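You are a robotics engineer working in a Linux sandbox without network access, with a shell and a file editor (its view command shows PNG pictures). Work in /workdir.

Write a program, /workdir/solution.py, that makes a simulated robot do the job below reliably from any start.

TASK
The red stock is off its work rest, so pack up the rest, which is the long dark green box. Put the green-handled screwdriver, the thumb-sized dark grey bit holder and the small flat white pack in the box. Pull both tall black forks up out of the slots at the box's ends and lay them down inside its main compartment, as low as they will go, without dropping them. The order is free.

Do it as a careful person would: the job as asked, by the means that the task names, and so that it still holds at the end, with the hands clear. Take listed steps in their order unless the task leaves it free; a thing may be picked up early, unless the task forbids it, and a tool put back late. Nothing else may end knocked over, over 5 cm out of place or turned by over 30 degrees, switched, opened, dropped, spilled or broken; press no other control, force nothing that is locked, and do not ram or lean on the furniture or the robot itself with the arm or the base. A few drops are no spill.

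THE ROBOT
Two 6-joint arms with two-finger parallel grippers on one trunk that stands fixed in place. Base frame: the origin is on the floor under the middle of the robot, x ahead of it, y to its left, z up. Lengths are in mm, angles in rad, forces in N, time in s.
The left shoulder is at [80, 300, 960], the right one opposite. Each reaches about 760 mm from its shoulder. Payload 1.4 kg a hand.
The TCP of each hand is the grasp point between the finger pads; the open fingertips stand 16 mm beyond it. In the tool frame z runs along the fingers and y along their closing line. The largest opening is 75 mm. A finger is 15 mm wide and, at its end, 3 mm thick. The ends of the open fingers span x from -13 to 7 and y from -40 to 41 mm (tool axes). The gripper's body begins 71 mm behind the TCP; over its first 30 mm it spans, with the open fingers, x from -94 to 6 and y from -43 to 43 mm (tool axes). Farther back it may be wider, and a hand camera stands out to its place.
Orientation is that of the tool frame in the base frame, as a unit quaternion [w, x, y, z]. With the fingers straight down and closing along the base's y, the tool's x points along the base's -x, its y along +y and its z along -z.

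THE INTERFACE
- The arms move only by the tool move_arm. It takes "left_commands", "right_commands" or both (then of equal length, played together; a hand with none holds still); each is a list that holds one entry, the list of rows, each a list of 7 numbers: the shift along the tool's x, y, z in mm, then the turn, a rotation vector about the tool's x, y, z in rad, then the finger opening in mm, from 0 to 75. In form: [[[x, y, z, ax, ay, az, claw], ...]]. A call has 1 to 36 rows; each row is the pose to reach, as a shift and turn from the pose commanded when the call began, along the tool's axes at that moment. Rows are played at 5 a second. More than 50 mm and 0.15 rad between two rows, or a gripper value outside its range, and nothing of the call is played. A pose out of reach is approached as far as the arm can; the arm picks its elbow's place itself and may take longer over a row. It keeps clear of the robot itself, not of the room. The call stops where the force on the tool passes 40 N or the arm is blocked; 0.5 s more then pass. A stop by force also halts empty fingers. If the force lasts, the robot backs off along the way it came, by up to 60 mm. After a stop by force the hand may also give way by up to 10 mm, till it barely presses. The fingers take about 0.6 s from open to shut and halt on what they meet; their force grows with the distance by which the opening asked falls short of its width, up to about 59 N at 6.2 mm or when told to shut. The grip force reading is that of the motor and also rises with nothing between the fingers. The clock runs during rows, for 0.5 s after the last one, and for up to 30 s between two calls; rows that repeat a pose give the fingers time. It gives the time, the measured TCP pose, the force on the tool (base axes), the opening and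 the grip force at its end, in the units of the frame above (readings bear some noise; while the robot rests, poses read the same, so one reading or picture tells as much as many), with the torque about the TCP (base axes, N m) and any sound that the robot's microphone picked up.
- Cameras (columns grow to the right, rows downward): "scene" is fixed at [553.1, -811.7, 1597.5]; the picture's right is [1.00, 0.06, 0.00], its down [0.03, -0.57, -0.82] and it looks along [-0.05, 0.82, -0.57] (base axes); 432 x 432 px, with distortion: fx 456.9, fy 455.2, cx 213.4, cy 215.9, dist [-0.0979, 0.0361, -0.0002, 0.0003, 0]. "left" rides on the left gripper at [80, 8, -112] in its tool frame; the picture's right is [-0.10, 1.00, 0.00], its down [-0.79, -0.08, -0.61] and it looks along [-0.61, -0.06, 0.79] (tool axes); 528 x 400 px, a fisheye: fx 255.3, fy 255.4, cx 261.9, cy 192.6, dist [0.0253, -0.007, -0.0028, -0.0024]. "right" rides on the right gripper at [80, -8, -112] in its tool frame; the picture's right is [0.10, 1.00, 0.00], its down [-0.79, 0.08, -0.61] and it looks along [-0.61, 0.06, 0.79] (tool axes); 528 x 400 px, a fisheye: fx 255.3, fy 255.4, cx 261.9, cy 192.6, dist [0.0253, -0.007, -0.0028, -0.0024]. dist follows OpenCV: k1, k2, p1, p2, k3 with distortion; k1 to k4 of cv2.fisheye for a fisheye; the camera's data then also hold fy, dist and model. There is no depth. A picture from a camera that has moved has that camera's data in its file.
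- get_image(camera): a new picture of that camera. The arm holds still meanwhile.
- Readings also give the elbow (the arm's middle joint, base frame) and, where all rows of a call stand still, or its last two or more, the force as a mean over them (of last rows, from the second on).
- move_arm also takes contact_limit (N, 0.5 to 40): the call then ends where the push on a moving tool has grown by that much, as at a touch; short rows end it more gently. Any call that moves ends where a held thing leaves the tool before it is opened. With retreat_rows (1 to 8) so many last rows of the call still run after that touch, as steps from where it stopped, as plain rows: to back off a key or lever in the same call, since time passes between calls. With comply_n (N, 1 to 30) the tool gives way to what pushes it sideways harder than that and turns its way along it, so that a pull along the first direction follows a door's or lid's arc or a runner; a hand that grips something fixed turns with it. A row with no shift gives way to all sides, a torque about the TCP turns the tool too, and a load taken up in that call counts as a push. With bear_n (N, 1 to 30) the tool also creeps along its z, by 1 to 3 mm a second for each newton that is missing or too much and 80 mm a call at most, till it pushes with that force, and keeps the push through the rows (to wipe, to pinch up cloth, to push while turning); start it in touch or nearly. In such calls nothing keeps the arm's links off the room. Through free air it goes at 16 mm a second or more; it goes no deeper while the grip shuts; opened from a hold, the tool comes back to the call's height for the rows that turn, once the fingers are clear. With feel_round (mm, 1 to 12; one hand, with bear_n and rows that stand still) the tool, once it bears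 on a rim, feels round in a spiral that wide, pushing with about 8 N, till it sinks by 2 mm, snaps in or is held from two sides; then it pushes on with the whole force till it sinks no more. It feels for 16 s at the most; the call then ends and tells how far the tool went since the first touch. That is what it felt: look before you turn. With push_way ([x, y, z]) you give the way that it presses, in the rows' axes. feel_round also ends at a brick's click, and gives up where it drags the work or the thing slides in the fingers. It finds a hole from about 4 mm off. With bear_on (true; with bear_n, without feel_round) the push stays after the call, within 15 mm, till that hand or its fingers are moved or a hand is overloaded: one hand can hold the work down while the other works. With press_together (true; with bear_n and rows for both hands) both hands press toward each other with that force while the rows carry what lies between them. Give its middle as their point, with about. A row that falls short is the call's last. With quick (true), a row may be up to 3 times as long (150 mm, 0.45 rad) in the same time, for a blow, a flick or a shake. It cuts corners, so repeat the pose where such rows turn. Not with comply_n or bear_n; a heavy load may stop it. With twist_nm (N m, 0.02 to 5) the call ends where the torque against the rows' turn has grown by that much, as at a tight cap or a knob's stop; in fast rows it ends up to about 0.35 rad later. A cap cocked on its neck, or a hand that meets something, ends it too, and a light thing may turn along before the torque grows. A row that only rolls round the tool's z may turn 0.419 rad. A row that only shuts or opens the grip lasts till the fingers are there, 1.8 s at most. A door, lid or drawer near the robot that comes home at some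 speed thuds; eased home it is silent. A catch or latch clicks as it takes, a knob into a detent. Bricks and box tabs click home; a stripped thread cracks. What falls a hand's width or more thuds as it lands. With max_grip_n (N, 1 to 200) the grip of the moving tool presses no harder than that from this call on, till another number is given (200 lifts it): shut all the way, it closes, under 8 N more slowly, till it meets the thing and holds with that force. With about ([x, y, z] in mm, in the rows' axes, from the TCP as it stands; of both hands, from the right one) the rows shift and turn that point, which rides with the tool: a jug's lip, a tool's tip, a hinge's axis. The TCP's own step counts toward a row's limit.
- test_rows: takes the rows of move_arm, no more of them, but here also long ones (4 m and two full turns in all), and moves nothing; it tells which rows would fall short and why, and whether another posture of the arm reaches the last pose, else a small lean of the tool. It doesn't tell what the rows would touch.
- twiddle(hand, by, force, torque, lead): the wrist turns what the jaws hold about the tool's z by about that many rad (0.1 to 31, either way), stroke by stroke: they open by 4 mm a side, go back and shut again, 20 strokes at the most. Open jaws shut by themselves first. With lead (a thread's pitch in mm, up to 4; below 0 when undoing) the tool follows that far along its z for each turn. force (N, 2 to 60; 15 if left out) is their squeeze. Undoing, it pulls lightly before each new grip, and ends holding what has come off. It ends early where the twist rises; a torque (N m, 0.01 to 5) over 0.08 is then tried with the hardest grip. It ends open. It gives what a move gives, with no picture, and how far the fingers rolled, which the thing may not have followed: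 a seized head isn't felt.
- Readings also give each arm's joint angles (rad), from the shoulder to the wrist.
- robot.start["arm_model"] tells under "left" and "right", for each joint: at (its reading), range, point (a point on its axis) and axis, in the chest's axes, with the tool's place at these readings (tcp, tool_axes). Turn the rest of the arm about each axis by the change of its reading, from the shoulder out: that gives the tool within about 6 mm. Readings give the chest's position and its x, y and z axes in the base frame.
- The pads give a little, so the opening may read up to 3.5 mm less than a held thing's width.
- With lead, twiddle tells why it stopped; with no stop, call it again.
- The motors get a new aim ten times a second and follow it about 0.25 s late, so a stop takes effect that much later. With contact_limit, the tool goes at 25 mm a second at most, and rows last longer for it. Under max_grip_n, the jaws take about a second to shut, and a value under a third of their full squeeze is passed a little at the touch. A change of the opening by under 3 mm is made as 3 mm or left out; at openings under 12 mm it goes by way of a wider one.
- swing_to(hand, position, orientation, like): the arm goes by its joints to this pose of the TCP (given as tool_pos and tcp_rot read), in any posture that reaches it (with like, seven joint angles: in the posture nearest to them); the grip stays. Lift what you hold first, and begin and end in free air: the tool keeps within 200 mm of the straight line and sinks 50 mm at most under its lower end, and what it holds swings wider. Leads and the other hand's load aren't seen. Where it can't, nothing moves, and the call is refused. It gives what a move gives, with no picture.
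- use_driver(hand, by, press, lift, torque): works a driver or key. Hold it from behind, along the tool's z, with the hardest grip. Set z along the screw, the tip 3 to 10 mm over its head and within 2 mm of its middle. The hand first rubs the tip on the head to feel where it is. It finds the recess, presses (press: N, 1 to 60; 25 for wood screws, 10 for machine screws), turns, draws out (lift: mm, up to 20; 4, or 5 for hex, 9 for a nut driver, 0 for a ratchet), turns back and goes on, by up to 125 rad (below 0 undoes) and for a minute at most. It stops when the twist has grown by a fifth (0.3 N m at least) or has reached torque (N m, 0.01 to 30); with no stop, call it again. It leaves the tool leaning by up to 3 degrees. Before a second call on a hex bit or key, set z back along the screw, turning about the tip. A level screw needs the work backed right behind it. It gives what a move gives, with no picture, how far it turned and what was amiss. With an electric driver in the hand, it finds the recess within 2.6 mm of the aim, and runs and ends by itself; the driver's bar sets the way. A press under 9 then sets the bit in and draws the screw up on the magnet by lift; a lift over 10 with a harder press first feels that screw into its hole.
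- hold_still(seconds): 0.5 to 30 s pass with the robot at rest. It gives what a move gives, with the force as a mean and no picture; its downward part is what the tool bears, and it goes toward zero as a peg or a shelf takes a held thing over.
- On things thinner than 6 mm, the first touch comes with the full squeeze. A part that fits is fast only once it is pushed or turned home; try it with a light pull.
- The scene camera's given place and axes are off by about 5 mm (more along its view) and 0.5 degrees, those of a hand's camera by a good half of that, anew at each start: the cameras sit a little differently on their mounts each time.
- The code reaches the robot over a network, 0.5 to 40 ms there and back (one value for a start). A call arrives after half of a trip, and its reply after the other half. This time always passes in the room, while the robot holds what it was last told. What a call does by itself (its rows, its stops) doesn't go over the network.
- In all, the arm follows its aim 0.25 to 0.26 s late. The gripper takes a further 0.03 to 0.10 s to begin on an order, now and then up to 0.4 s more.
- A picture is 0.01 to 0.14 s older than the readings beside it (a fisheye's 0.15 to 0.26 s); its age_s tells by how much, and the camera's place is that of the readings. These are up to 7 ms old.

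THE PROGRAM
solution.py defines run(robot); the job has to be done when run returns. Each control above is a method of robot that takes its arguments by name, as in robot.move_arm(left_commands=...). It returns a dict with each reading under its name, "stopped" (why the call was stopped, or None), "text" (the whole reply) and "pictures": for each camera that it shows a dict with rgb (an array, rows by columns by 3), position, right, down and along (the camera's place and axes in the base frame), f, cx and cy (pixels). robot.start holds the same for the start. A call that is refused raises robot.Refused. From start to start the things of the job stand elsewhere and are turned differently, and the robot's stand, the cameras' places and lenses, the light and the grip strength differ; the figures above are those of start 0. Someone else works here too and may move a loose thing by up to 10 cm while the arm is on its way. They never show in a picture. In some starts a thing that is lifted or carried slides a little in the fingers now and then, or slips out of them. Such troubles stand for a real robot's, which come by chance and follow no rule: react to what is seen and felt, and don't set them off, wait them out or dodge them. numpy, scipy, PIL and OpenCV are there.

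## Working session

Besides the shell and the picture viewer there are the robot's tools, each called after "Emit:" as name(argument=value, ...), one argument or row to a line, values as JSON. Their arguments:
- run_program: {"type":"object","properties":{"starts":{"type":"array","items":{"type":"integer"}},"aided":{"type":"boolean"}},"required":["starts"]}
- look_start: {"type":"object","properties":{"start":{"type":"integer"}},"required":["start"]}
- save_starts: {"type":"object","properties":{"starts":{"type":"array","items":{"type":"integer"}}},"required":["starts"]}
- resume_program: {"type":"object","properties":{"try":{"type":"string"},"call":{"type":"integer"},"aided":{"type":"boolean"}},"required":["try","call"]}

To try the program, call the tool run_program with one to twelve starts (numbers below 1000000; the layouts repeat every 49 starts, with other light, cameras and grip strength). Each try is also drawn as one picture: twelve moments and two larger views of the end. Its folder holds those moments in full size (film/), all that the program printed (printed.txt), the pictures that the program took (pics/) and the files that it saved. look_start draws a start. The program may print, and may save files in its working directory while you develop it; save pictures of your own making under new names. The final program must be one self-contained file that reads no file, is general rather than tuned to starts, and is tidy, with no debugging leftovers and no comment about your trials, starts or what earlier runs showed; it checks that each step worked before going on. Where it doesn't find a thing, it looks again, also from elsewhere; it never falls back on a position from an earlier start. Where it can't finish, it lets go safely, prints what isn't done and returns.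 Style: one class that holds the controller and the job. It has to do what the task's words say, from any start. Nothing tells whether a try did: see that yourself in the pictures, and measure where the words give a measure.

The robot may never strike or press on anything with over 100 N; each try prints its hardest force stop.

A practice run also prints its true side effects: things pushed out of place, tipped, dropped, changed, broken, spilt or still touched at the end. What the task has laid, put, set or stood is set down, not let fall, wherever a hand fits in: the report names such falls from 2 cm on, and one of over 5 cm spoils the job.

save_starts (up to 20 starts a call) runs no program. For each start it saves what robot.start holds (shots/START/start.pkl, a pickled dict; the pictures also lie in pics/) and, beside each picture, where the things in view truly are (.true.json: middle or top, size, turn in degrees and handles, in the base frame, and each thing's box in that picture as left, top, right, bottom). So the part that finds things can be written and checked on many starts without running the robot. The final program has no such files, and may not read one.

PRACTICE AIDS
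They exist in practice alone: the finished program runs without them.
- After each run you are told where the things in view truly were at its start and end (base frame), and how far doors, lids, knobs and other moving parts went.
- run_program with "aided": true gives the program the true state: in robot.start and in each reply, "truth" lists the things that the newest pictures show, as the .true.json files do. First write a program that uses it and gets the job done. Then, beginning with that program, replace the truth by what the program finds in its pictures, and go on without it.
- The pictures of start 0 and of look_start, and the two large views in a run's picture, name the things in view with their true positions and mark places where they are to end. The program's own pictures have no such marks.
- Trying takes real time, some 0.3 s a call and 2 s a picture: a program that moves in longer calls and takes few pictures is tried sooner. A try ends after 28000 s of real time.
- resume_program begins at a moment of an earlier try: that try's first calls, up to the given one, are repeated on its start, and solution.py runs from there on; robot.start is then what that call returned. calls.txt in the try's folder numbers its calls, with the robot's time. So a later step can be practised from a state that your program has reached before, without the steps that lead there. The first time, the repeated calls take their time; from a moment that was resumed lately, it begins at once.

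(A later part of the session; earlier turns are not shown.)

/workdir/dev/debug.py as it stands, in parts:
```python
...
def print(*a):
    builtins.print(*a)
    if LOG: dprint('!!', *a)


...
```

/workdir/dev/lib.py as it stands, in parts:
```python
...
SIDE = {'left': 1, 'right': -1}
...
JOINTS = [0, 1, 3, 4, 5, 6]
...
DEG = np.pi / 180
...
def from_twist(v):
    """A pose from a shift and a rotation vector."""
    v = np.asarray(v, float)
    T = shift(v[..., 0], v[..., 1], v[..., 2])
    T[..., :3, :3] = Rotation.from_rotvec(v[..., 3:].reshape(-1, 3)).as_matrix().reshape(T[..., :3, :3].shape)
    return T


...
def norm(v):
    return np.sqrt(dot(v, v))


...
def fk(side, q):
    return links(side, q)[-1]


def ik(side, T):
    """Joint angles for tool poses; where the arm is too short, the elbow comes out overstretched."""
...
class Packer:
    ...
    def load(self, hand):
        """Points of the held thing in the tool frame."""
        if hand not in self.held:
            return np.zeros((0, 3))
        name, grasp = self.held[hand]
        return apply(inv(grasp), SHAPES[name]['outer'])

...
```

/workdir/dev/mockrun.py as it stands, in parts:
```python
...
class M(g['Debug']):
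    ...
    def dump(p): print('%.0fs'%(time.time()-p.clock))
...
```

```bash
cd /workdir
cat > dev/t60.py <<'E'
import sys, pickle
sys.path.insert(0,'/workdir/dev')
exec(open('/workdir/dev/lib.py').read())
np.set_printoptions(precision=1, suppress=True, linewidth=220)
from scipy.spatial.transform import Rotation as Rr
def measured(r,h):
    return fk(SIDE[h], np.array(r[h+'_joint angles'])[JOINTS])
def quatpose(r,h):
    T=np.eye(4); w,x,y,z=r[h+'_tcp_rot']; T[:3,:3]=Rr.from_quat([x,y,z,w]).as_matrix(); T[:3,3]=r[h+'_tool_pos']; return T
x=pickle.load(open(sys.argv[1]+'/log.pkl','rb')); a,b=int(sys.argv[2]),int(sys.argv[3])
cmd={h:quatpose(x[0][2],h) for h in SIDE}
for i,(n,arg,r,own) in enumerate(x):
    if n!='move_arm': continue
    h='left' if 'left_commands' in arg else 'right'
    rows=np.array(arg[h+'_commands'][0]); cmd[h]=cmd[h]@from_twist(rows[-1,:6])
    if r['stopped']: cmd[h]=quatpose(r,h)
    if a<=i<=b:
        q=np.array(r[h+'_joint angles'])[JOINTS]
        print(i,h[0],'cmd-read',(ik(SIDE[h],cmd[h])-q)/DEG,'xyz',(cmd[h]-quatpose(r,h))[:3,3],'read',q/DEG,'row',rows[-1,:3],bool(r['stopped']))
E
python3 dev/t60.py runs/026_start1003 58 84; python3 dev/t60.py runs/026_start1000 58 74; python3 - <<'E'
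import pickle
x=pickle.load(open('/workdir/runs/026_start1003/log.pkl','rb'))
for i in (71,72,74): print(x[i][2]['text'][:900]); print()
E
```

```text
59 r cmd-read [-0.1  1.1 -1.3  0.8 -0.6  0. ] xyz [-0.1  1.  -3.8] read [ 13.9  56.6  30.5  45.   67.  108.7] row [-2.  -7.5 13. ] False
60 r cmd-read [ 0.1  0.8  0.3 -0.  -0.4  0.1] xyz [-0.5  2.3 -9.8] read [ 14.   58.1  27.9  46.5  66.6 109.7] row [-1.1 -5.1  6.9] False
61 r cmd-read [ 0.   0.   0.1 -0.1 -0.4  0.2] xyz [-0.7  1.5 -1.1] read [ 14.4  59.4  31.1  44.8  65.8 110.5] row [ -6.2 -13.5  15.2] False
62 r cmd-read [ 0.1 -0.3  0.1 -0.   0.4  0.4] xyz [-0.2  0.9  2.4] read [ 14.8  59.6  31.3  44.1  65.9 111. ] row [3.7 0.7 1.8] False
63 r cmd-read [ 0.1 -0.8  0.1 -0.   0.2  0.2] xyz [-0.6 -0.2  7.2] read [ 15.6  59.8  33.4  42.5  68.5 111.7] row [-3.9 -4.9  9.5] False
64 r cmd-read [ 0.  -0.6 -0.2 -0.1 -0.3 -0. ] xyz [0.1 0.7 9.6] read [ 15.8  59.3  36.6  39.1  68.5 113. ] row [ 0.3 -1.4  6.4] False
65 r cmd-read [ 0.1 -0.3  0.3 -0.8  0.5 -0.3] xyz [1.2 0.7 2. ] read [ 17.4  59.   37.3  37.   72.6 112. ] row [ 2.8 -2.1 12.3] False
66 r cmd-read [ 0.2 -0.9  1.3 -1.   0.6 -0.1] xyz [-0.4  0.7  3.5] read [ 18.1  59.7  39.8  31.1  74.8 111.1] row [-0.9 -1.7 13.8] False
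67 r cmd-read [ 0.1 -0.3  0.2 -0.7  0.2  0.3] xyz [0.8 1.3 2.7] read [ 18.2  59.   40.9  30.9  75.2 110.7] row [0. 0. 0.] False
68 r cmd-read [ 0.4  0.4  0.2 -0.7 -0.   0.3] xyz [-0.8  4.9 -3.9] read [ 18.6  60.6  37.8  32.5  75.9 111.6] row [ 3.4 -5.2  8.7] False
69 r cmd-read [ 0.4  1.4 -1.4  0.2 -0.2  0.1] xyz [ 0.2  5.2 -4.6] read [ 19.7  61.2  36.5  32.8  76.6 112. ] row [10.1 -2.7  4.4] False
70 r cmd-read [ 0.4  2.1 -2.7  1.  -0.5  0.3] xyz [-0.1  6.5 -6.8] read [ 20.4  63.   33.1  34.2  77.1 112.3] row [ 6.9 -1.4  5.1] False
71 r cmd-read [ 0.1  3.6 -4.   3.2 -0.8  0.8] xyz [ -2.2   3.2 -21.5] read [ 21.4  64.8  28.1  35.   77.5 112.6] row [ 7.3 -1.2  4.4] False
72 r cmd-read [-0.   0.   0.2 -0.1  0.  -0. ] xyz [0. 0. 0.] read [ 22.1  65.4  28.3  33.   78.1 112.4] row [ -0.4 -13.3  10.3] True
74 r cmd-read [-0.  -0.2  0.2 -0.2 -0.   0.1] xyz [0. 0. 0.] read [ 22.   66.1  28.1  35.9  78.  113. ] row [-3.5 -0.7  2.5] True
76 r cmd-read [-0.   3.3 -2.4  2.9  0.2  0. ] xyz [ -0.9  -1.2 -31.2] read [ 21.9  64.4  27.3  35.2  77.6 113.2] row [-2.2 -1.   1.5] False
77 r cmd-read [ 0.  -0.2  0.5 -0.3  0.   0.1] xyz [0. 0. 0.] read [ 22.   66.5  27.8  37.2  77.6 113.3] row [ -8.6 -11.4   9.7] True
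79 r cmd-read [ 0.   1.3 -1.3  1.7  0.1  0.1] xyz [ -1.4  -0.4 -11.8] read [ 22.   65.   29.6  35.2  77.5 113.2] row [-0.  0.  0.] False
80 r cmd-read [ 0.   1.8 -0.1  1.   0.1  0.2] xyz [ -1.1  -0.4 -23.2] read [ 22.   64.5  28.4  35.9  77.5 113.1] row [0. 0. 0.] False
81 r cmd-read [-0.2 -0.6  0.9 -0.2 -0.6 -0.2] xyz [-1.4 -1.2  1.9] read [ 21.1  61.9  35.8  33.3  76.3 112.8] row [ -4.    3.3 -13.6] False
82 r cmd-read [-0.3  0.1 -0.2  1.1 -0.5 -0.4] xyz [-2.1 -2.2 -2.2] read [ 20.   58.9  37.   34.6  75.2 112. ] row [ -2.8  10.2 -19.3] False
83 r cmd-read [-0.2  0.6 -0.8  1.4 -0.7 -0.3] xyz [-1.8 -1.5 -5.1] read [ 18.8  58.3  36.   36.7  72.8 111.7] row [-3.2  4.4 -9.8] False
84 r cmd-read [-0.2  0.7 -0.3  1.5 -0.4 -0.1] xyz [-1.5 -1.9 -9.3] read [ 17.8  58.   34.4  37.8  70.  111.6] row [ 0.3  5.6 -9.5] False
59 l cmd-read [ 0.3  0.9 -1.8  1.   0.4  0.4] xyz [-0.  -1.5  0.1] read [ 14.8  49.   31.4  56.3  97.2 -76.1] row [2.9 0.4 8.3] False
60 l cmd-read [ 0.1  0.5 -0.  -0.1 -0.2 -0. ] xyz [ 1.  -1.3 -4.7] read [ 14.5  51.1  29.1  58.   96.8 -76.3] row [ 3.4 -8.5 13. ] False
61 l cmd-read [-0.2 -0.8  1.8 -0.8 -0.2 -0.1] xyz [-0.7  0.8 -1.3] read [ 14.5  52.9  29.8  57.7  95.9 -76.3] row [  1.4 -12.4  14.4] False
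62 l cmd-read [-0.2 -0.5  0.3 -0.1  0.3 -0. ] xyz [-0.3  2.7  3.3] read [ 14.4  52.8  32.   57.3  96.1 -76.6] row [ 4.4 -5.9  4.5] False
63 l cmd-read [ 0.2  0.4 -0.1  0.1  0.1  0.1] xyz [-0.2 -2.4 -4.2] read [ 15.2  54.7  30.3  56.9 100.3 -76.2] row [-2.4 -3.7 11.9] False
64 l cmd-read [ 0.4  0.3  0.5 -0.3  0.5 -0.4] xyz [-0.3 -2.4 -6.7] read [ 15.6  56.7  29.   56.3 101.2 -76.2] row [-4.  -3.6 12.1] False
65 l cmd-read [ 0.4  1.  -0.9  0.5  0.6 -0.3] xyz [-0.1 -2.4 -5. ] read [ 16.5  58.2  30.3  54.3 104.7 -77.6] row [-1.5 -6.4 13.5] False
66 l cmd-read [ 0.3  1.2 -2.3  1.5 -0.4  0.3] xyz [-0.9 -4.5 -1.6] read [ 16.6  60.   28.8  53.9 102.8 -77.6] row [-10.2  -0.8   6.9] False
67 l cmd-read [ 0.3  1.9 -2.9  2.2 -0.6  0.4] xyz [-1.2 -4.6 -6. ] read [ 16.5  59.5  28.4  53.9 102.7 -77.4] row [ 0.3  1.6 -2.2] False
68 l cmd-read [-0.1  0.  -0.1  0.1 -0.1 -0. ] xyz [0. 0. 0.] read [ 16.6  60.   28.8  54.2 103.  -77.5] row [-1.1 -2.2  1.3] True
70 l cmd-read [-0.1  1.4 -3.3  2.5  0.1 -0. ] xyz [-0.5  1.2  0.8] read [ 16.6  58.6  32.   51.8 102.9 -77.5] row [0. 0. 0.] False
71 l cmd-read [-0.5  0.9 -3.   1.5  0.3 -0.3] xyz [2.6 6.4 7.5] read [ 16.1  57.   34.9  50.8 102.3 -78.5] row [ 9.7  4.9 -3.7] False
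72 l cmd-read [-0.4  0.7 -2.6  0.9  0.6 -0.1] xyz [3.9 5.7 9. ] read [ 14.9  56.1  36.6  50.  101.5 -79.4] row [10.6  1.8  0.9] False
73 l cmd-read [-0.4  0.5 -2.3  0.4  0.8 -0.3] xyz [ 4.8  6.3 10.5] read [ 14.1  55.3  38.1  49.  101.4 -79.6] row [8.9 2.4 0.3] False
74 l cmd-read [-0.5  0.  -1.7  0.   0.7 -0.8] xyz [ 4.6  6.8 11.8] read [ 13.4  55.   39.1  48.  101.1 -80.1] row [7.5 2.2 0.7] False
time: 177.8
left_tool_pos: [251.1, 387.4, 1164.4]
left_tcp_rot: [0.347, -0.214, 0.911, 0.067]
left_wrist_force: [1.0, 0.3, 0.7]
left_moment: [0.08, -0.06, 0.0]
left_grip_width: 75.1
left_grip_force: 0.0
left_joint angles: [-0.445, -0.454, 0.0, 1.489, 1.386, 1.555, 0.023]
left_elbow: [-26.0, 259.1, 1197.0]
right_tool_pos: [681.3, 24.1, 993.9]
right_tcp_rot: [0.081, 0.605, 0.659, 0.44]
right_wrist_force: [-13.0, -5.5, -0.9]
right_moment: [-0.37, 0.03, 0.05]
right_grip_width: 60.5
right_grip_force: 32.1
right_joint angles: [0.374, 1.131, 0.0, 0.49, 0.611, 1.353, 1.965]
right_elbow: [301.0, -205.9, 1073.1]
right joints allow a turn about the tool's z of: [0.0, 0.0]
chest position: [-0.0, -0.1, 959.9]
chest axes: [[1.0, 0.0, 0.0], [0.0, 1.0, 0.0], [0.0, 0.0, 1.0]]

time: 179.0
left_tool_pos: [251.2, 387.3, 1164.3]
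left_tcp_rot: [0.347, -0.214, 0.911, 0.067]
left_wrist_force: [0.0, -1.5, 0.2]
left_moment: [-0.01, 0.01, 0.03]
left_grip_width: 75.1
left_grip_force: 0.1
left_joint angles: [-0.445, -0.452, 0.0, 1.489, 1.386, 1.555, 0.021]
left_elbow: [-26.0, 259.1, 1197.0]
right_tool_pos: [682.2, 32.3, 990.2]
right_tcp_rot: [0.087, 0.598, 0.66, 0.447]
right_wrist_force: [7.5, 3.1, 1.2]
right_moment: [-0.28, 0.0, -0.15]
right_grip_width: 60.5
right_grip_force: 31.8
right_joint angles: [0.386, 1.141, 0.0, 0.494, 0.576, 1.363, 1.962]
right_elbow: [300.9, -202.0, 1070.1]
right joints allow a turn about the tool's z of: [0.0, 0.0]
chest position: [-0.1, -0.1, 959.9]
chest axes: [[1.0, 0.0, 0.0001], [0.0, 1.0, 0.0], [-0.0001, 0.0, 1.0]]
stops so far: 1, the hardest at 40 N
stopped in row 4 (right hand): the force on the tool passed its limit at 40 N (the read

time: 181.6
left_tool_pos: [251.2, 387.3, 1164.3]
left_tcp_rot: [0.346, -0.214, 0.911, 0.067]
left_wrist_force: [0.3, 0.3, -0.9]
left_moment: [0.0, 0.0, -0.01]
left_grip_width: 75.1
left_grip_force: 0.0
left_joint angles: [-0.445, -0.452, 0.0, 1.489, 1.386, 1.555, 0.021]
left_elbow: [-26.0, 259.1, 1197.0]
right_tool_pos: [677.4, 29.5, 975.8]
right_tcp_rot: [0.073, 0.612, 0.663, 0.425]
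right_wrist_force: [13.5, 5.3, 1.3]
right_moment: [-0.14, 0.17, 0.0]
right_grip_width: 60.5
right_grip_force: 31.9
right_joint angles: [0.384, 1.154, 0.0, 0.49, 0.627, 1.361, 1.972]
right_elbow: [302.0, -202.0, 1067.0]
right joints allow a turn about the tool's z of: [0.0, 0.0]
chest position: [-0.0, -0.1, 959.9]
chest axes: [[1.0, 0.0, 0.0], [0.0, 1.0, 0.0], [0.0, 0.0, 1.0]]
stops so far: 2, the hardest at 40 N
stopped in row 2 (right hand): the force on the tool passed its limit at 40 N (the readings are 
```

```bash
cd /workdir; cat > dev/t61.py <<'E'
import sys, pickle, glob
exec(open('/workdir/dev/lib.py').read())
np.set_printoptions(precision=1, suppress=True, linewidth=220)
from scipy.spatial.transform import Rotation as Rr
def quatpose(r,h):
    T=np.eye(4); w,x,y,z=r[h+'_tcp_rot']; T[:3,:3]=Rr.from_quat([x,y,z,w]).as_matrix(); T[:3,3]=r[h+'_tool_pos']; return T
rec=[]
for f in sorted(sum([glob.glob('/workdir/runs/%s_*/log.pkl'%k) for k in sys.argv[1:]],[])):
    x=pickle.load(open(f,'rb')); cmd={h:quatpose(x[0][2],h) for h in SIDE}; prev={h:np.zeros(3) for h in SIDE}
    for i,(n,arg,r,own) in enumerate(x):
        if n!='move_arm': continue
        h='left' if 'left_commands' in arg else 'right'
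        rows=np.array(arg[h+'_commands'][0]); cmd[h]=cmd[h]@from_twist(rows[-1,:6])
        qc=ik(SIDE[h],cmd[h]); q=np.array(r[h+'_joint angles'])[JOINTS]; d=(cmd[h]-quatpose(r,h))[:3,3]
        held=[v[0] for k,v in own['own']['held'].items() if k==h]
        rec.append((f.split('/')[3],i,h[0],qc[2]/DEG,q[2]/DEG,d,norm(d-prev[h]),bool(r['stopped']),'out of reach' in r['text'],held,norm(np.array(r[h+'_wrist_force']))))
        prev[h]=d
        if r['stopped'] or 'out of reach' in r['text']: cmd[h]=quatpose(r,h); prev[h]=0*d
    del x
pickle.dump(rec,open('/tmp/rec.pkl','wb'))
qc=np.array([r[3] for r in rec]); j=np.array([r[6] for r in rec]); F=np.array([r[10] for r in rec])
for lo,hi in [(0,22),(22,24),(24,26),(26,28),(28,30),(30,33),(33,36),(36,45),(45,200)]:
    m=(qc>=lo)&(qc<hi)
    if m.any(): print(lo,hi,m.sum(),'jump median/90/max',np.percentile(j[m],[50,90,100]),'F',np.percentile(F[m],[50,90,100]))
for r in rec:
    if r[7] or r[8] or r[3]<27: print(*[('%.1f'%v if isinstance(v,float) else v) for v in r])
E
python3 dev/t61.py 021 024 026 | head -120; grep -n "def fitness" -A8 src/*.py; grep -n "CAN_SHIFT\|CAN_TURN" src/model.py
```

```text
0 22 55 jump median/90/max [ 3.5 11.7 27.1] F [ 6.   9.5 23.5]
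22 24 15 jump median/90/max [2.5 6.9 9.8] F [ 5.8 10.1 13.1]
24 26 13 jump median/90/max [ 4.4 14.7 31.3] F [ 9.  14.6 25.8]
26 28 32 jump median/90/max [ 4.1 12.  19.3] F [ 7.3 12.6 14.4]
28 30 86 jump median/90/max [ 3.2 11.4 15.7] F [ 7.7 13.4 16.2]
30 33 401 jump median/90/max [ 3.4  8.5 21.7] F [ 6.3 11.7 17.7]
33 36 955 jump median/90/max [ 3.3  9.1 22.2] F [ 5.5 10.7 17.4]
36 45 1641 jump median/90/max [ 3.4  9.6 25.1] F [ 5.2 10.3 19. ]
45 200 2875 jump median/90/max [ 2.8  8.7 32.7] F [ 3.7  7.9 17.8]
021_start126 280 l 22.9 24.7 [-0.1  1.6 -5.5] 1.4 False False [] 6.2
021_start126 281 l 22.9 21.0 [ 0.4  1.6 -6.2] 0.9 False False [] 3.7
024_start141 276 r 22.9 24.8 [ 0.9 -1.3 -1.4] 2.4 False False [] 9.8
024_start141 277 r 22.0 24.5 [ 1.1 -0.8 -0. ] 1.5 False False [] 2.8
024_start141 278 r 25.4 24.4 [ 1.  -1.2  0.6] 0.7 False False [] 8.0
024_start143 454 l 26.8 29.6 [4.  1.9 1.4] 2.0 False False [] 7.1
024_start143 455 l 26.7 29.5 [3.5 0.2 5. ] 4.1 False False [] 2.5
024_start145 408 l 26.7 25.8 [-0.7  1.6 -9.1] 5.1 False False [] 13.3
024_start148 381 l 24.0 28.8 [ 1.6  1.6 -4.8] 1.9 False False [] 9.0
024_start184 74 l 43.9 44.5 [-2.5 16.5 -8.9] 3.8 False True [] 0.8
024_start184 79 l 26.6 38.9 [  2.2 -19.8   8.3] 5.8 False False [] 4.2
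024_start184 80 l 22.6 36.8 [  2.5 -16.6  17.5] 9.8 False False [] 3.5
024_start184 81 l 20.1 34.4 [  3.1 -15.3  15.9] 2.2 False False [] 3.4
024_start184 82 l 22.9 34.7 [  2.1 -14.2  18.1] 2.7 False False [] 6.1
024_start184 83 l 23.6 36.0 [  1.6 -14.9  17.8] 1.0 False False [] 6.6
024_start184 84 l 19.5 35.6 [  0.9 -17.3  17.4] 2.5 False False [] 6.6
024_start184 85 l 23.6 36.6 [  0.1 -16.8  10.7] 6.9 False False [] 1.6
024_start184 270 l 1.4 34.1 [  3.1 -17.2   8.5] 6.5 False False ['screwdriver'] 8.7
024_start184 274 l 1.5 34.2 [  5.5 -16.6   4.8] 4.5 False False ['screwdriver'] 6.1
024_start184 275 l 1.8 34.0 [  5.8 -17.    4.4] 0.7 False False ['screwdriver'] 2.0
024_start184 276 l 2.1 35.8 [  5.6 -16.9   3.1] 1.2 False False ['screwdriver'] 1.1
024_start184 277 l 0.6 33.5 [  6.2 -17.3   6.6] 3.5 False False ['screwdriver'] 8.6
024_start184 278 l 1.2 34.5 [  5.1 -16.6   6. ] 1.4 False False ['screwdriver'] 9.2
024_start184 279 l 1.3 33.3 [  4.8 -16.1   5.3] 0.9 False False ['screwdriver'] 4.2
024_start184 280 l 2.0 35.6 [  5.1 -16.3   5. ] 0.5 False False ['screwdriver'] 2.2
024_start184 281 l 0.7 33.6 [  6.8 -15.1   7.2] 3.1 False False ['screwdriver'] 8.4
024_start184 282 l 0.8 32.8 [  5.3 -15.5   4.2] 3.4 False False ['screwdriver'] 3.2
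024_start184 283 l 0.6 32.8 [  4.  -14.2  -1.7] 6.1 False False ['screwdriver'] 8.5
024_start184 284 l 0.7 32.8 [  3.4 -14.7   2.1] 3.8 False False ['screwdriver'] 9.7
024_start184 285 l 0.7 32.7 [  4.  -14.1   1.2] 1.2 False False [] 0.9
024_start184 286 l 0.7 32.7 [  4.1 -14.    1.3] 0.2 False False [] 1.0
024_start184 287 l 1.9 34.6 [ -1.2 -14.   11.4] 11.4 False False [] 8.1
024_start184 288 l 5.1 37.3 [  1.6 -17.6  14.6] 5.6 False False [] 8.7
024_start184 289 l 25.8 43.8 [  2.9 -17.9  15.1] 1.4 False False [] 14.6
024_start184 290 l 26.1 43.3 [  3.  -17.1  19.2] 4.1 False False [] 2.1
024_start184 291 l 22.4 40.8 [  0.5 -15.3  15.9] 4.4 False False [] 2.1
024_start184 292 l 21.1 41.2 [ -0.6 -14.8  13.6] 2.7 False False [] 6.0
024_start184 293 l 7.4 39.1 [  0.3 -16.6   9.7] 4.4 False False [] 2.0
024_start184 294 l 4.8 35.6 [ -0.5 -17.1   5.8] 4.0 False False [] 2.5
024_start184 295 l 6.2 38.8 [ -1.2 -17.   14.6] 8.8 False False [] 8.9
024_start184 296 l 3.5 36.0 [  0.7 -16.2  13.7] 2.3 False False [] 3.4
024_start184 297 l 3.4 35.8 [  0.5 -15.3  16.9] 3.4 False False [] 2.1
024_start184 403 l 20.5 35.8 [  5.6 -16.3   7.8] 2.8 False False ['bit holder'] 8.0
024_start184 407 l 21.6 33.8 [  3.7 -15.    6.6] 2.6 False False ['bit holder'] 7.2
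024_start184 408 l 26.0 37.0 [  4.3 -14.   10.8] 4.4 False False ['bit holder'] 1.4
024_start184 409 l 23.1 36.1 [  4.8 -14.6   3.9] 6.9 False False ['bit holder'] 5.8
024_start184 410 l 22.7 35.7 [  5.6 -14.    4.4] 1.0 False False ['bit holder'] 8.1
024_start184 411 l 21.1 33.7 [  4.4 -15.2   4.3] 1.6 False False ['bit holder'] 4.7
024_start184 412 l 24.0 35.4 [  4.  -16.    2.2] 2.3 False False ['bit holder'] 3.4
024_start184 413 l 17.5 33.9 [  3.4 -17.9   3.7] 2.4 False False ['bit holder'] 11.1
024_start184 414 l 12.0 34.7 [  4.4 -17.7   2.8] 1.3 False False ['bit holder'] 1.2
024_start184 415 l 7.2 30.8 [  3.  -16.2   3.6] 2.2 False False ['bit holder'] 12.2
024_start184 416 l 7.2 29.0 [  2.2 -16.9  -1.2] 4.9 False False [] 0.9
024_start184 417 l 7.2 30.9 [  3.6 -17.    8.1] 9.4 False False [] 5.1
024_start184 418 l 10.2 32.9 [  2.2 -18.   15.8] 7.9 False False [] 8.8
024_start184 419 l 24.8 36.0 [  3.6 -15.1  15.5] 3.2 False False [] 14.5
024_start184 423 l 25.4 36.0 [  1.  -16.6  15.2] 4.2 False False [] 3.2
024_start184 424 l 26.0 35.7 [  0.3 -18.4  17.5] 3.0 False False [] 2.9
024_start184 425 l 26.8 37.1 [  1.4 -16.4  15.7] 2.9 False False [] 2.5
024_start184 426 l 24.8 35.4 [  0.5 -15.6  16.1] 1.2 False False [] 2.8
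024_start184 456 l 17.2 34.7 [  4.  -14.5   1.3] 11.9 False False ['pack'] 3.2
024_start184 460 l 20.2 36.2 [  4.1 -17.3   1.3] 2.9 False False ['pack'] 7.5
024_start184 461 l 12.8 34.5 [  3.  -16.2   2.8] 2.1 False False ['pack'] 8.7
024_start184 462 l 21.1 36.2 [  3.1 -15.7   4.4] 1.7 False False ['pack'] 3.1
024_start184 463 l 16.3 34.6 [  3.4 -15.2   1.7] 2.7 False False ['pack'] 5.7
024_start184 464 l 19.2 35.8 [  3.5 -14.5   6.6] 5.0 False False ['pack'] 2.0
024_start184 465 l 15.1 34.0 [  4.  -13.8   3.2] 3.5 False False ['pack'] 14.2
024_start184 466 l 18.7 34.8 [  3.9 -16.   -0.6] 4.4 False False ['pack'] 0.8
024_start184 467 l 17.5 36.4 [  3.2 -17.6   6.2] 7.0 False False ['pack'] 3.9
024_start184 468 l 5.8 33.0 [  2.1 -18.4   2.7] 3.7 False False ['pack'] 2.2
024_start184 469 l 5.8 33.1 [  2.4 -17.9   2.7] 0.6 False False [] 5.3
024_start184 470 l 5.8 33.1 [  2.2 -18.7   3. ] 0.9 False False [] 3.7
024_start184 471 l 13.0 36.4 [  2.5 -17.8  15.9] 12.9 False False [] 7.9
024_start184 472 l 19.8 36.4 [  1.3 -17.9  15. ] 1.4 False False [] 6.5
024_start184 473 l 24.6 37.9 [  1.8 -16.8  20.5] 5.6 False False [] 2.3
024_start184 474 l 22.1 36.7 [  0.8 -15.7  18.6] 2.5 False False [] 2.3
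024_start184 475 l 23.4 35.8 [  0.8 -15.   13.8] 4.9 False False [] 13.1
024_start184 476 l 23.8 37.2 [  2.2 -15.4  15.9] 2.6 False False [] 10.3
024_start184 477 l 20.9 35.3 [  0.7 -14.9  11.7] 4.6 False False [] 6.4
024_start184 478 l 21.6 35.6 [ -0.4 -16.   15.1] 3.7 False False [] 4.8
026_start1000 66 l 26.5 28.8 [-0.9 -4.5 -1.6] 4.2 False False [] 7.8
026_start1000 67 l 25.5 28.4 [-1.2 -4.6 -6. ] 4.4 False False [] 10.8
026_start1000 68 l 24.8 28.8 [-0.9 -6.7 -0.9] 5.5 True False [] 9.0
026_start1000 272 l 25.9 32.2 [ 2.4  0.7 -3.6] 5.6 False False ['bit holder'] 2.8
026_start1000 386 l 11.0 27.1 [  2.9   4.5 -36.3] 27.1 False False [] 23.5
026_start1000 387 l 19.6 28.2 [  3.4   3.6 -14.2] 22.1 False False [] 4.5
026_start1000 388 l 20.3 28.0 [ 4.1  2.9 -4.6] 9.6 False False [] 9.1
026_start1000 389 l 21.4 28.2 [3.4 2.3 3.8] 8.5 False False [] 14.2
026_start1003 71 r 24.1 28.1 [ -2.2   3.2 -21.5] 15.1 False False ['oil can'] 14.1
026_start1003 72 r 10.8 28.3 [ -7.    1.1 -32.9] 12.6 True False ['oil can'] 8.2
026_start1003 74 r 25.1 28.1 [ 6.8  1.1 11. ] 13.0 True False ['oil can'] 14.6
026_start1003 76 r 24.9 27.3 [ -0.9  -1.2 -31.2] 31.3 False False ['oil can'] 25.8
026_start1003 77 r 22.0 27.8 [  3.2  -2.8 -12.2] 19.5 True False ['oil can'] 8.1
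026_start1003 296 r 26.8 32.9 [  4.9   0.9 -11.9] 15.1 False False ['bit holder'] 12.7
src/model.py:140:def fitness(clear, slack):
src/model.py-141-    """Zero for a pose with room to spare and joints well within their range, far below for one that is ruled out."""
src/model.py-142-    return (2 * np.minimum(clear - 9, 0) + 12 * np.minimum(clear - 4, 0)
src/model.py-143-            + np.minimum(slack - 5, 0) + 6 * np.minimum(slack - 1, 0))
77:CAN_SHIFT, CAN_TURN = 38.0, 21 * DEG  # the most that a can is moved and turned
```

```bash
cd /workdir; python3 dev/t60.py runs/021_start126 276 284; python3 dev/t60.py runs/024_start141 272 280; python3 dev/t60.py runs/026_start1000 380 392; grep -E "^ ?7[2-6] " runs/024_start184/debug.txt | cut -c1-600; grep -E "^38[0-9] |release|tool " runs/026_start1000/debug.txt | cut -c1-200;  grep -E "tool " runs/026_start1003/debug.txt runs/024*/debug.txt| cut -c1-200
```

```text
276 l cmd-read [-0.3  0.8 -0.  -0.1 -0.5 -0.2] xyz [ 1.8  0.2 -6.7] read [55.6 37.5 58.  48.7 96.   5.6] row [ 4.6  1.2 15.7] False
277 l cmd-read [-0.2  1.2 -1.   0.1 -0.2 -0.4] xyz [ 2.6 -1.9 -5.1] read [55.4 39.2 57.9 47.8 95.4  4.5] row [ 1.7 -1.3 13.5] False
278 l cmd-read [ 0.   0.9 -0.7  0.6  0.  -0.6] xyz [ 0.4  0.  -5.1] read [55.5 42.9 53.5 49.  95.3  3.4] row [-1.1 -2.6 11.7] False
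279 l cmd-read [-0.1  1.3 -1.3  1.1 -0.2 -0.3] xyz [ 1.2  1.2 -5.8] read [54.9 49.9 42.2 56.5 93.5  1.6] row [ 1.4  1.7 12.4] False
280 l cmd-read [-0.   1.4 -1.8  1.4  0.1  0.4] xyz [-0.1  1.6 -5.5] read [54.9 60.1 24.7 67.6 93.4  2.4] row [ 4.3 -1.9 11.8] False
281 l cmd-read [-0.2 -0.3  1.9 -0.9  0.   0.2] xyz [ 0.4  1.6 -6.2] read [55.  61.8 21.  69.9 93.5  2.6] row [0. 0. 0.] False
282 l cmd-read [-0.1 -0.5 -0.2  0.2 -0.2  0.3] xyz [0.5 0.5 4.6] read [54.4 51.5 41.3 57.7 92.1  2.8] row [ -1.8   1.6 -12.3] False
283 l cmd-read [-0.  -1.1  0.8 -0.5 -0.2 -0.2] xyz [-0.5  0.1  5.7] read [54.5 50.7 38.  60.5 91.5  2.5] row [ -9.9  -2.9 -20.9] False
284 l cmd-read [ 0.  -1.4 -0.  -0.2 -0.  -0.4] xyz [ 0.8  0.  13.1] read [54.5 49.5 39.  61.5 92.1  2.1] row [ -0.8   2.1 -12.7] False
272 r cmd-read [-0.3  0.3  0.2 -0.1 -0.7 -0.3] xyz [-0.1 -0.5 -3.5] read [12.3 45.9 37.4 61.7 71.  83.4] row [-37.9 -11.   31. ] False
276 r cmd-read [-0.3  1.2 -2.   1.1 -0.6 -0.4] xyz [ 0.9 -1.3 -1.4] read [11.9 53.6 24.8 67.  70.  82.7] row [-7.4  7.2 10.2] False
277 r cmd-read [-0.3  1.4 -2.5  1.1 -0.7 -0.6] xyz [ 1.1 -0.8 -0. ] read [11.7 55.4 24.5 66.4 69.3 82.4] row [-3.8 -3.4 11.9] False
278 r cmd-read [-0.3 -0.4  0.9 -0.8 -0.4 -0.1] xyz [ 1.  -1.2  0.6] read [11.5 57.1 24.4 65.1 68.1 81.8] row [-3.7 -3.5 12. ] False
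279 r cmd-read [-0.2 -0.5 -0.8  0.1 -0.6 -0.3] xyz [ 1.  -1.3 10.5] read [11.3 56.4 30.2 60.9 67.2 81.5] row [-2.2 -3.5  7.8] False
280 r cmd-read [-0.2 -0.6  0.4 -0.4 -0.6 -0.1] xyz [-0.3 -1.3  4.7] read [11.2 56.5 30.6 59.  66.4 80.9] row [-1.6  0.2  5.5] False
380 l cmd-read [-0.1  2.7 -4.4  0.9 -0.1  0.6] xyz [ 7.4 -3.  -0.1] read [ 28.8  56.3  43.   22.6 106.1 114.2] row [1.1 9.7 9.2] False
381 l cmd-read [-0.6  2.7 -3.2  2.5 -1.7  1.1] xyz [  3.2   1.1 -15.6] read [ 27.7  56.5  42.2  24.1 101.6 113.9] row [-8.8 16.8  3.3] False
382 l cmd-read [-0.6  2.8 -3.4  3.7 -0.7  0.2] xyz [  2.5   4.6 -19.1] read [ 26.1  56.2  42.3  24.8  93.4 115.5] row [-1.1  4.7 -3.3] False
383 l cmd-read [-0.7  3.1 -3.6  2.9 -0.7 -0.2] xyz [  3.9   4.9 -18.7] read [ 24.8  57.7  40.4  29.1  88.1 114.9] row [-8.  13.6  4.4] False
384 l cmd-read [-0.7  3.2 -4.8  2.3 -0.5 -0.2] xyz [ 6.7  3.5 -8.2] read [ 23.3  59.3  38.6  32.3  82.2 114.3] row [-2.6  3.2 -1.1] False
385 l cmd-read [-0.5  4.2 -6.7  3.6 -0.7 -0.3] xyz [ 5.6  2.7 -9.4] read [ 21.9  61.1  35.2  34.2  76.8 114. ] row [ 0.6 -0.7 -2.4] False
386 l cmd-read [ -0.5  10.6 -16.1  10.3  -0.2  -0.3] xyz [  2.9   4.5 -36.3] read [ 20.6  63.5  27.1  37.6  70.7 113.5] row [ 0.2  1.6 -2.8] False
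387 l cmd-read [-0.3  5.2 -8.6  5.2  0.3 -0.3] xyz [  3.4   3.6 -14.2] read [ 20.7  65.5  28.2  39.6  70.7 113.5] row [-6.1 12.   7.5] False
388 l cmd-read [-0.2  4.1 -7.7  4.3  0.5 -0.4] xyz [ 4.1  2.9 -4.6] read [ 20.7  65.5  28.   39.7  70.9 113.6] row [ 4.8 -6.3 -5.8] False
389 l cmd-read [-0.2  2.9 -6.8  3.8  0.4 -0.3] xyz [3.4 2.3 3.8] read [ 20.8  65.4  28.2  39.2  71.4 113.4] row [ 4.8 -5.8 -5.5] False
390 l cmd-read [-0.5  1.5 -4.2  2.1 -0.1 -0.3] xyz [4.3 3.9 7.1] read [ 20.6  61.3  33.2  37.6  71.5 113.2] row [  4.5  -8.8 -17.1] False
391 l cmd-read [-0.5  1.7 -3.6  1.9 -0.5 -0.5] xyz [3.9 3.  2.3] read [ 20.2  57.9  37.1  36.   71.4 113.1] row [  1.7  -2.8 -10. ] False
392 l cmd-read [-0.4  2.  -4.2  2.1  0.5 -0.4] xyz [5.6 3.6 1.6] read [ 20.2  56.9  36.1  35.5  71.8 112.8] row [  7.4 -15.  -10.2] False
 72  342s l n 3 at [ -1.2 111.9  44.9] q [ 17.  54.  46.  43. 109. 102.] F [6.9, -4.9, 3.4] w 60.3 30.3  
 73  344s l n 2 at [ -1.7 115.9  44.6] q [ 17.  54.  46.  43. 108. 101.] F [-13.8, 2.9, -4.5] w 60.3 29.9  
 74  347s l n 2 at [ -0.7 113.9  46.1] q [ 17.  54.  46.  42. 108. 102.] F [0.4, -0.6, 0.3] w 64.2 0.0  ["left hand out of reach, approached as far as the arm can: row 1 (row 1: the arm can't take that pose from this posture; short by 0.0 mm and 0.052 rad)"]
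 75  347s hold_still {'seconds': 1.0}
 76  349s l n 3 at [  0.4 112.6  48.6] q [ 17.  54.  46.  42. 108. 102.] F [2.5, -1.6, 1.1] w 75.0 0.0  
   # tool left -2.9643298936493836 [ 0.5 22.   0.6  0.1  7.7]
 68  195s l n 2 at [-3.9 96.3 45.4] q [ 14.  61.  29.  59. 103. -79.] F [-7.4, 2.2, -4.6] w 74.8 0.1 stopped in row 2 (left hand): the force on the tool passed its limit at 40 N (the readings are from
   # tool left -1.7931415005907787 [ -1.2   1.    0.8 -40.9 -12. ]
   # tool left -0.5180758625880267 [ -1.1   0.9   0.9 -40.  -11.9]
   # release wide fork right 1.0 -101.87868713700777 [ 2.  40.9 38.5 -2.6 36.4 24.6 11.9 11.   1.9] [[   5.  -120.    24.5]]
   # release wide fork right -1.0 -96.25351868239215 [ 7.2 90.3 36.7  0.7 38.   6.6 11.8 18.9  6.3] [[  35.  -115.    37.2]]
   # release wide fork left 1.0 -64.47365888835743 [  3.6  89.5  38.7  14.8  35.6   7.5 -17.7  20.2 -16.6] [[  15.  -120.    24.5]]
   # release wide fork left -1.0 -317.8822787013921 [  7.2 126.1  42.   -6.5  35.5   4.  -20.2  22.9 -20. ] [[  35.  -115.    37.2]]
   # release wide fork left 1.0 -63.8108139940153 [  3.8 150.7  22.2 -23.8  38.1   8.7 -18.1  16.9 -18.2] [[  15.  -120.    24.5]]
   # release wide fork left -1.0 -617.0934136718886 [  0.   93.8  40.1  11.4  34.2  12.3 -22.9  22.9 -21.4] [[   0.  -110.    24.5]]
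380  827s l n 6 at [   9.6 -136.9   76.7] q [ 26.  58.  43.  27. 106. 113.] F [-9.0, 5.4, -3.8] w 24.6 58.2  ['stops so far: 1, the hardest at 40 N']
381  829s l n 6 at [   7.8 -135.6   75. ] q [ 25.  58.  42.  29. 101. 113.] F [-6.8, 3.0, -1.4] w 24.6 57.6  ['stops so far: 1, the hardest at 40 N']
382  833s l n 7 at [   2.9 -138.8   78.2] q [ 23.  57.  42.  29.  93. 114.] F [-5.5, 1.5, -1.2] w 25.6 2.3  ['stops so far: 1, the hardest at 40 N']
383  836s l n 6 at [  -4.6 -134.9   63. ] q [ 22.  59.  41.  34.  88. 114.] F [-14.3, 6.5, 0.3] w 37.6 1.9  ['stops so far: 1, the hardest at 40 N']
384  838s l n 6 at [ -11.  -131.2   51.5] q [ 20.  61.  39.  37.  82. 113.] F [-10.4, 3.8, -2.4] w 49.8 0.1  ['stops so far: 1, the hardest at 40 N']
385  840s l n 6 at [ -10.6 -129.2   55.7] q [ 19.  62.  35.  39.  76. 113.] F [-9.9, 3.7, -2.1] w 60.8 0.3  ['stops so far: 1, the hardest at 40 N']
386  842s l n 6 at [  -9.1 -130.8   83.4] q [ 18.  65.  27.  42.  70. 112.] F [-22.1, 7.6, -2.5] w 72.8 0.0  ['stops so far: 1, the hardest at 40 N']
387  844s l n 4 at [ -15.8 -129.1   47.2] q [ 18.  67.  28.  44.  70. 112.] F [3.9, -1.4, 1.7] w 72.8 0.0  ['stops so far: 1, the hardest at 40 N']
388  845s l n 3 at [ -15.4 -128.7   47.9] q [ 18.  67.  28.  44.  70. 113.] F [8.1, -3.6, 2.0] w 72.8 0.0  ['stops so far: 1, the hardest at 40 N']
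389  846s l n 3 at [ -14.2 -129.3   48.7] q [ 18.  67.  28.  44.  71. 112.] F [13.0, -5.2, 2.5] w 72.8 0.1  ['stops so far: 1, the hardest at 40 N']
   # release narrow fork left 1.0 -120.9782641762956 [  2.5 122.1  24.6  13.5  34.6   4.  -21.   22.8 -19.7] [[  10.  -125.    52.9]]
   # release narrow fork left -1.0 -131.08394431826366 [  4.7  99.9  24.1 -23.6  24.9   4.  -13.3  22.9 -12. ] [[ 20.  -97.5  58.7]]
   # release narrow fork right 1.0 -160.73196556444242 [ 3.5 98.6 36.1  7.  27.1 14.  17.6 17.8 14.4] [[  15.  -125.    54.6]]
   # release narrow fork right -1.0 -131.20779310307012 [ 7.9 99.7 35.5 15.2 15.   4.  -2.1  5.8  5.1] [[ 35.  -90.   61.1]]
   # release narrow fork right 1.0 -441.1045584826162 [  0.5 130.8  29.6 -17.6  32.8   4.    0.7  -6.8   4.8] [[   0.  -127.5   54.5]]
   # release narrow fork right -1.0 -131.12363602487454 [  7.6 146.   22.9 -20.5  15.    4.   -1.4   6.2   1.3] [[ 35.  -90.   61.1]]
runs/026_start1003/debug.txt:   # tool right -13.026320229799152 [ 0.1 35.   0.7  0.5  8. ]
runs/026_start1003/debug.txt: 72  198s r n 4 at [  1.5 123.5  63.7] q [ 22.  66.  30.  36.  81. 109.] F [7.5, 3.1, 1.2] w 60.5 31.8 stopped in row 4 (right hand): the force on the tool passed its limi
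runs/026_start1003/debug.txt: 74  201s r n 2 at [ -4.3 119.7  48. ] q [ 21.  67.  30.  39.  80. 109.] F [13.5, 5.3, 1.3] w 60.5 31.9 stopped in row 2 (right hand): the force on the tool passed its lim
runs/026_start1003/debug.txt: 77  205s r n 4 at [ -7.5 119.4  42.1] q [ 21.  67.  29.  40.  80. 110.] F [7.8, 2.1, 0.7] w 60.5 32.3 stopped in row 3 (right hand): the force on the tool passed its limi
runs/026_start1003/debug.txt:   # tool right -0.003507319361256833 [  0.9   1.   -0.5 -40.3  -6. ]
runs/026_start1003/debug.txt:   # tool right -0.0017323799918081307 [  0.3   0.7   1.8 -40.3   0.3]
runs/026_start1003/debug.txt:   # tool right -0.0010605229063607169 [  0.6   0.7   2.2 -40.3  -2.4]
runs/024_start139/debug.txt:   # tool left -6.077674777057599 [ 0.  24.   0.7  0.   8. ]
runs/024_start139/debug.txt:   # tool left -6.673360398647592 [ -1.3   1.1   0.6 -40.5  -2.1]
runs/024_start139/debug.txt:   # tool left -3.9161503081791613 [ -1.1   1.    0.7 -39.  -12. ]
runs/024_start139/debug.txt:   # tool left -7.217977447749315 [ -1.1   1.    0.6 -40.1  -4.1]
runs/024_start139/debug.txt:   # tool left -0.6816040944272883 [ -0.8   0.8   0.9 -39.9 -11. ]
runs/024_start141/debug.txt:   # tool left -9.095233263391746 [ 0.1 25.6  0.7  0.   8. ]
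runs/024_start141/debug.txt:   # tool right -0.006845279279086469 [  0.2   0.6   1.9 -40.3  -0.5]
runs/024_start141/debug.txt:   # tool right -0.0037592584301957997 [  0.4   0.7   2.2 -40.3  -2.3]
runs/024_start141/debug.txt:   # tool right -0.0015015417923535778 [  0.2   0.5   2.  -40.3  -0.8]
runs/024_start141/debug.txt:   # tool right -0.0028578506216895504 [  0.4   0.5   2.  -40.3  -0.5]
runs/024_start141/debug.txt:   # tool right -0.0017199784618160407 [  1.1   0.9  -0.4 -40.3  -6.1]
runs/024_start141/debug.txt:   # tool right -0.001837428178211553 [  1.1   1.   -0.4 -40.3  -6.5]
runs/024_start141/debug.txt:   # tool right -0.005396086492540952 [  0.8   0.8   2.1 -40.3  -5.3]
runs/024_start141/debug.txt:   # tool right -0.001000163404186516 [  0.3   0.5   1.8 -40.3 -11.5]
runs/024_start143/debug.txt:   # tool left -3.592612983237114 [ 0.3 30.   0.6  0.   8. ]
runs/024_start143/debug.txt:   # tool left -2.1667097836576823 [ -1.2   1.    0.7 -40.5 -11.5]
runs/024_start143/debug.txt:   # tool left -2.73285909168996 [ -1.2   1.    0.7 -40.3 -12. ]
runs/024_start143/debug.txt:   # tool left -3.2593917541364665 [ -1.1   0.9   0.7 -40.3 -11.6]
runs/024_start143/debug.txt:   # tool left -5.07240319780247 [ -0.7   0.8  -2.1 -41.7  -0.6]
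runs/024_start144/debug.txt:   # tool left -3.864394351956713 [ 0.4 27.5  0.6  0.   8. ]
runs/024_start144/debug.txt:   # tool left -2.9422521757184255 [ -1.2   1.    0.7 -41.7 -10.9]
runs/024_start144/debug.txt:   # tool left -3.120814251578877 [ -1.2   1.    0.7 -39.9 -12. ]
runs/024_start144/debug.txt:   # tool left -3.3919770859607943 [ -1.2   1.    0.7 -40.7 -12. ]
runs/024_start144/debug.txt:   # tool left -4.980524331980502 [ -1.2   0.9   0.6 -39.3 -12. ]
runs/024_start145/debug.txt:   # tool left -3.154694532021119 [ 0.3 30.9  0.6  0.   7.4]
runs/024_start145/debug.txt:   # tool left -2.040989665586423 [ -1.2   1.    0.7 -40.1 -12. ]
runs/024_start145/debug.txt:   # tool left -2.2133587127884513 [ -1.1   0.9   0.7 -40.4 -12. ]
runs/024_start145/debug.txt:   # tool left -5.786198253969861 [ -0.8   0.8  -2.1 -44.1   0.8]
runs/024_start148/debug.txt:   # tool left -2.558300890687573 [0.3 5.3 0.6 0.2 8. ]
runs/024_start148/debug.txt:   # tool left -2.5406166808597423 [ -1.2   1.    0.7 -40.3 -12. ]
runs/024_start148/debug.txt:   # tool left -2.1528960010060847 [ -1.1   0.9   0.8 -40.6 -12. ]
runs/024_start158/debug.txt:   # tool right -30.338834539660542 [ 0.3 35.   0.7  0.5  8. ]
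runs/024_start158/debug.txt:   # tool right -0.0033327161363558844 [  0.3   0.7   2.1 -40.3  -1.4]
runs/024_start158/debug.txt:   # tool right -0.00992554926799354 [  0.1   0.6   1.9 -40.3  -5.9]
runs/024_start184/debug.txt:   # tool left -10.42719440389468 [ 1.3 32.1 -0.7 -0.2  8. ]
runs/024_start184/debug.txt:   # tool right -0.08315047535003153 [  0.3   0.8   2.3 -40.2  -2.9]
runs/024_start184/debug.txt:   # tool right -0.8563926777681218 [  0.8   1.1  -0.6 -40.3  -4.6]
runs/024_start184/debug.txt:   # tool right -0.029109177324512635 [  0.8   1.1  -0.6 -40.3  -5.5]
runs/024_start184/debug.txt:   # tool right -0.033497694193794024 [  0.9   1.   -0.6 -40.3  -5.7]
```

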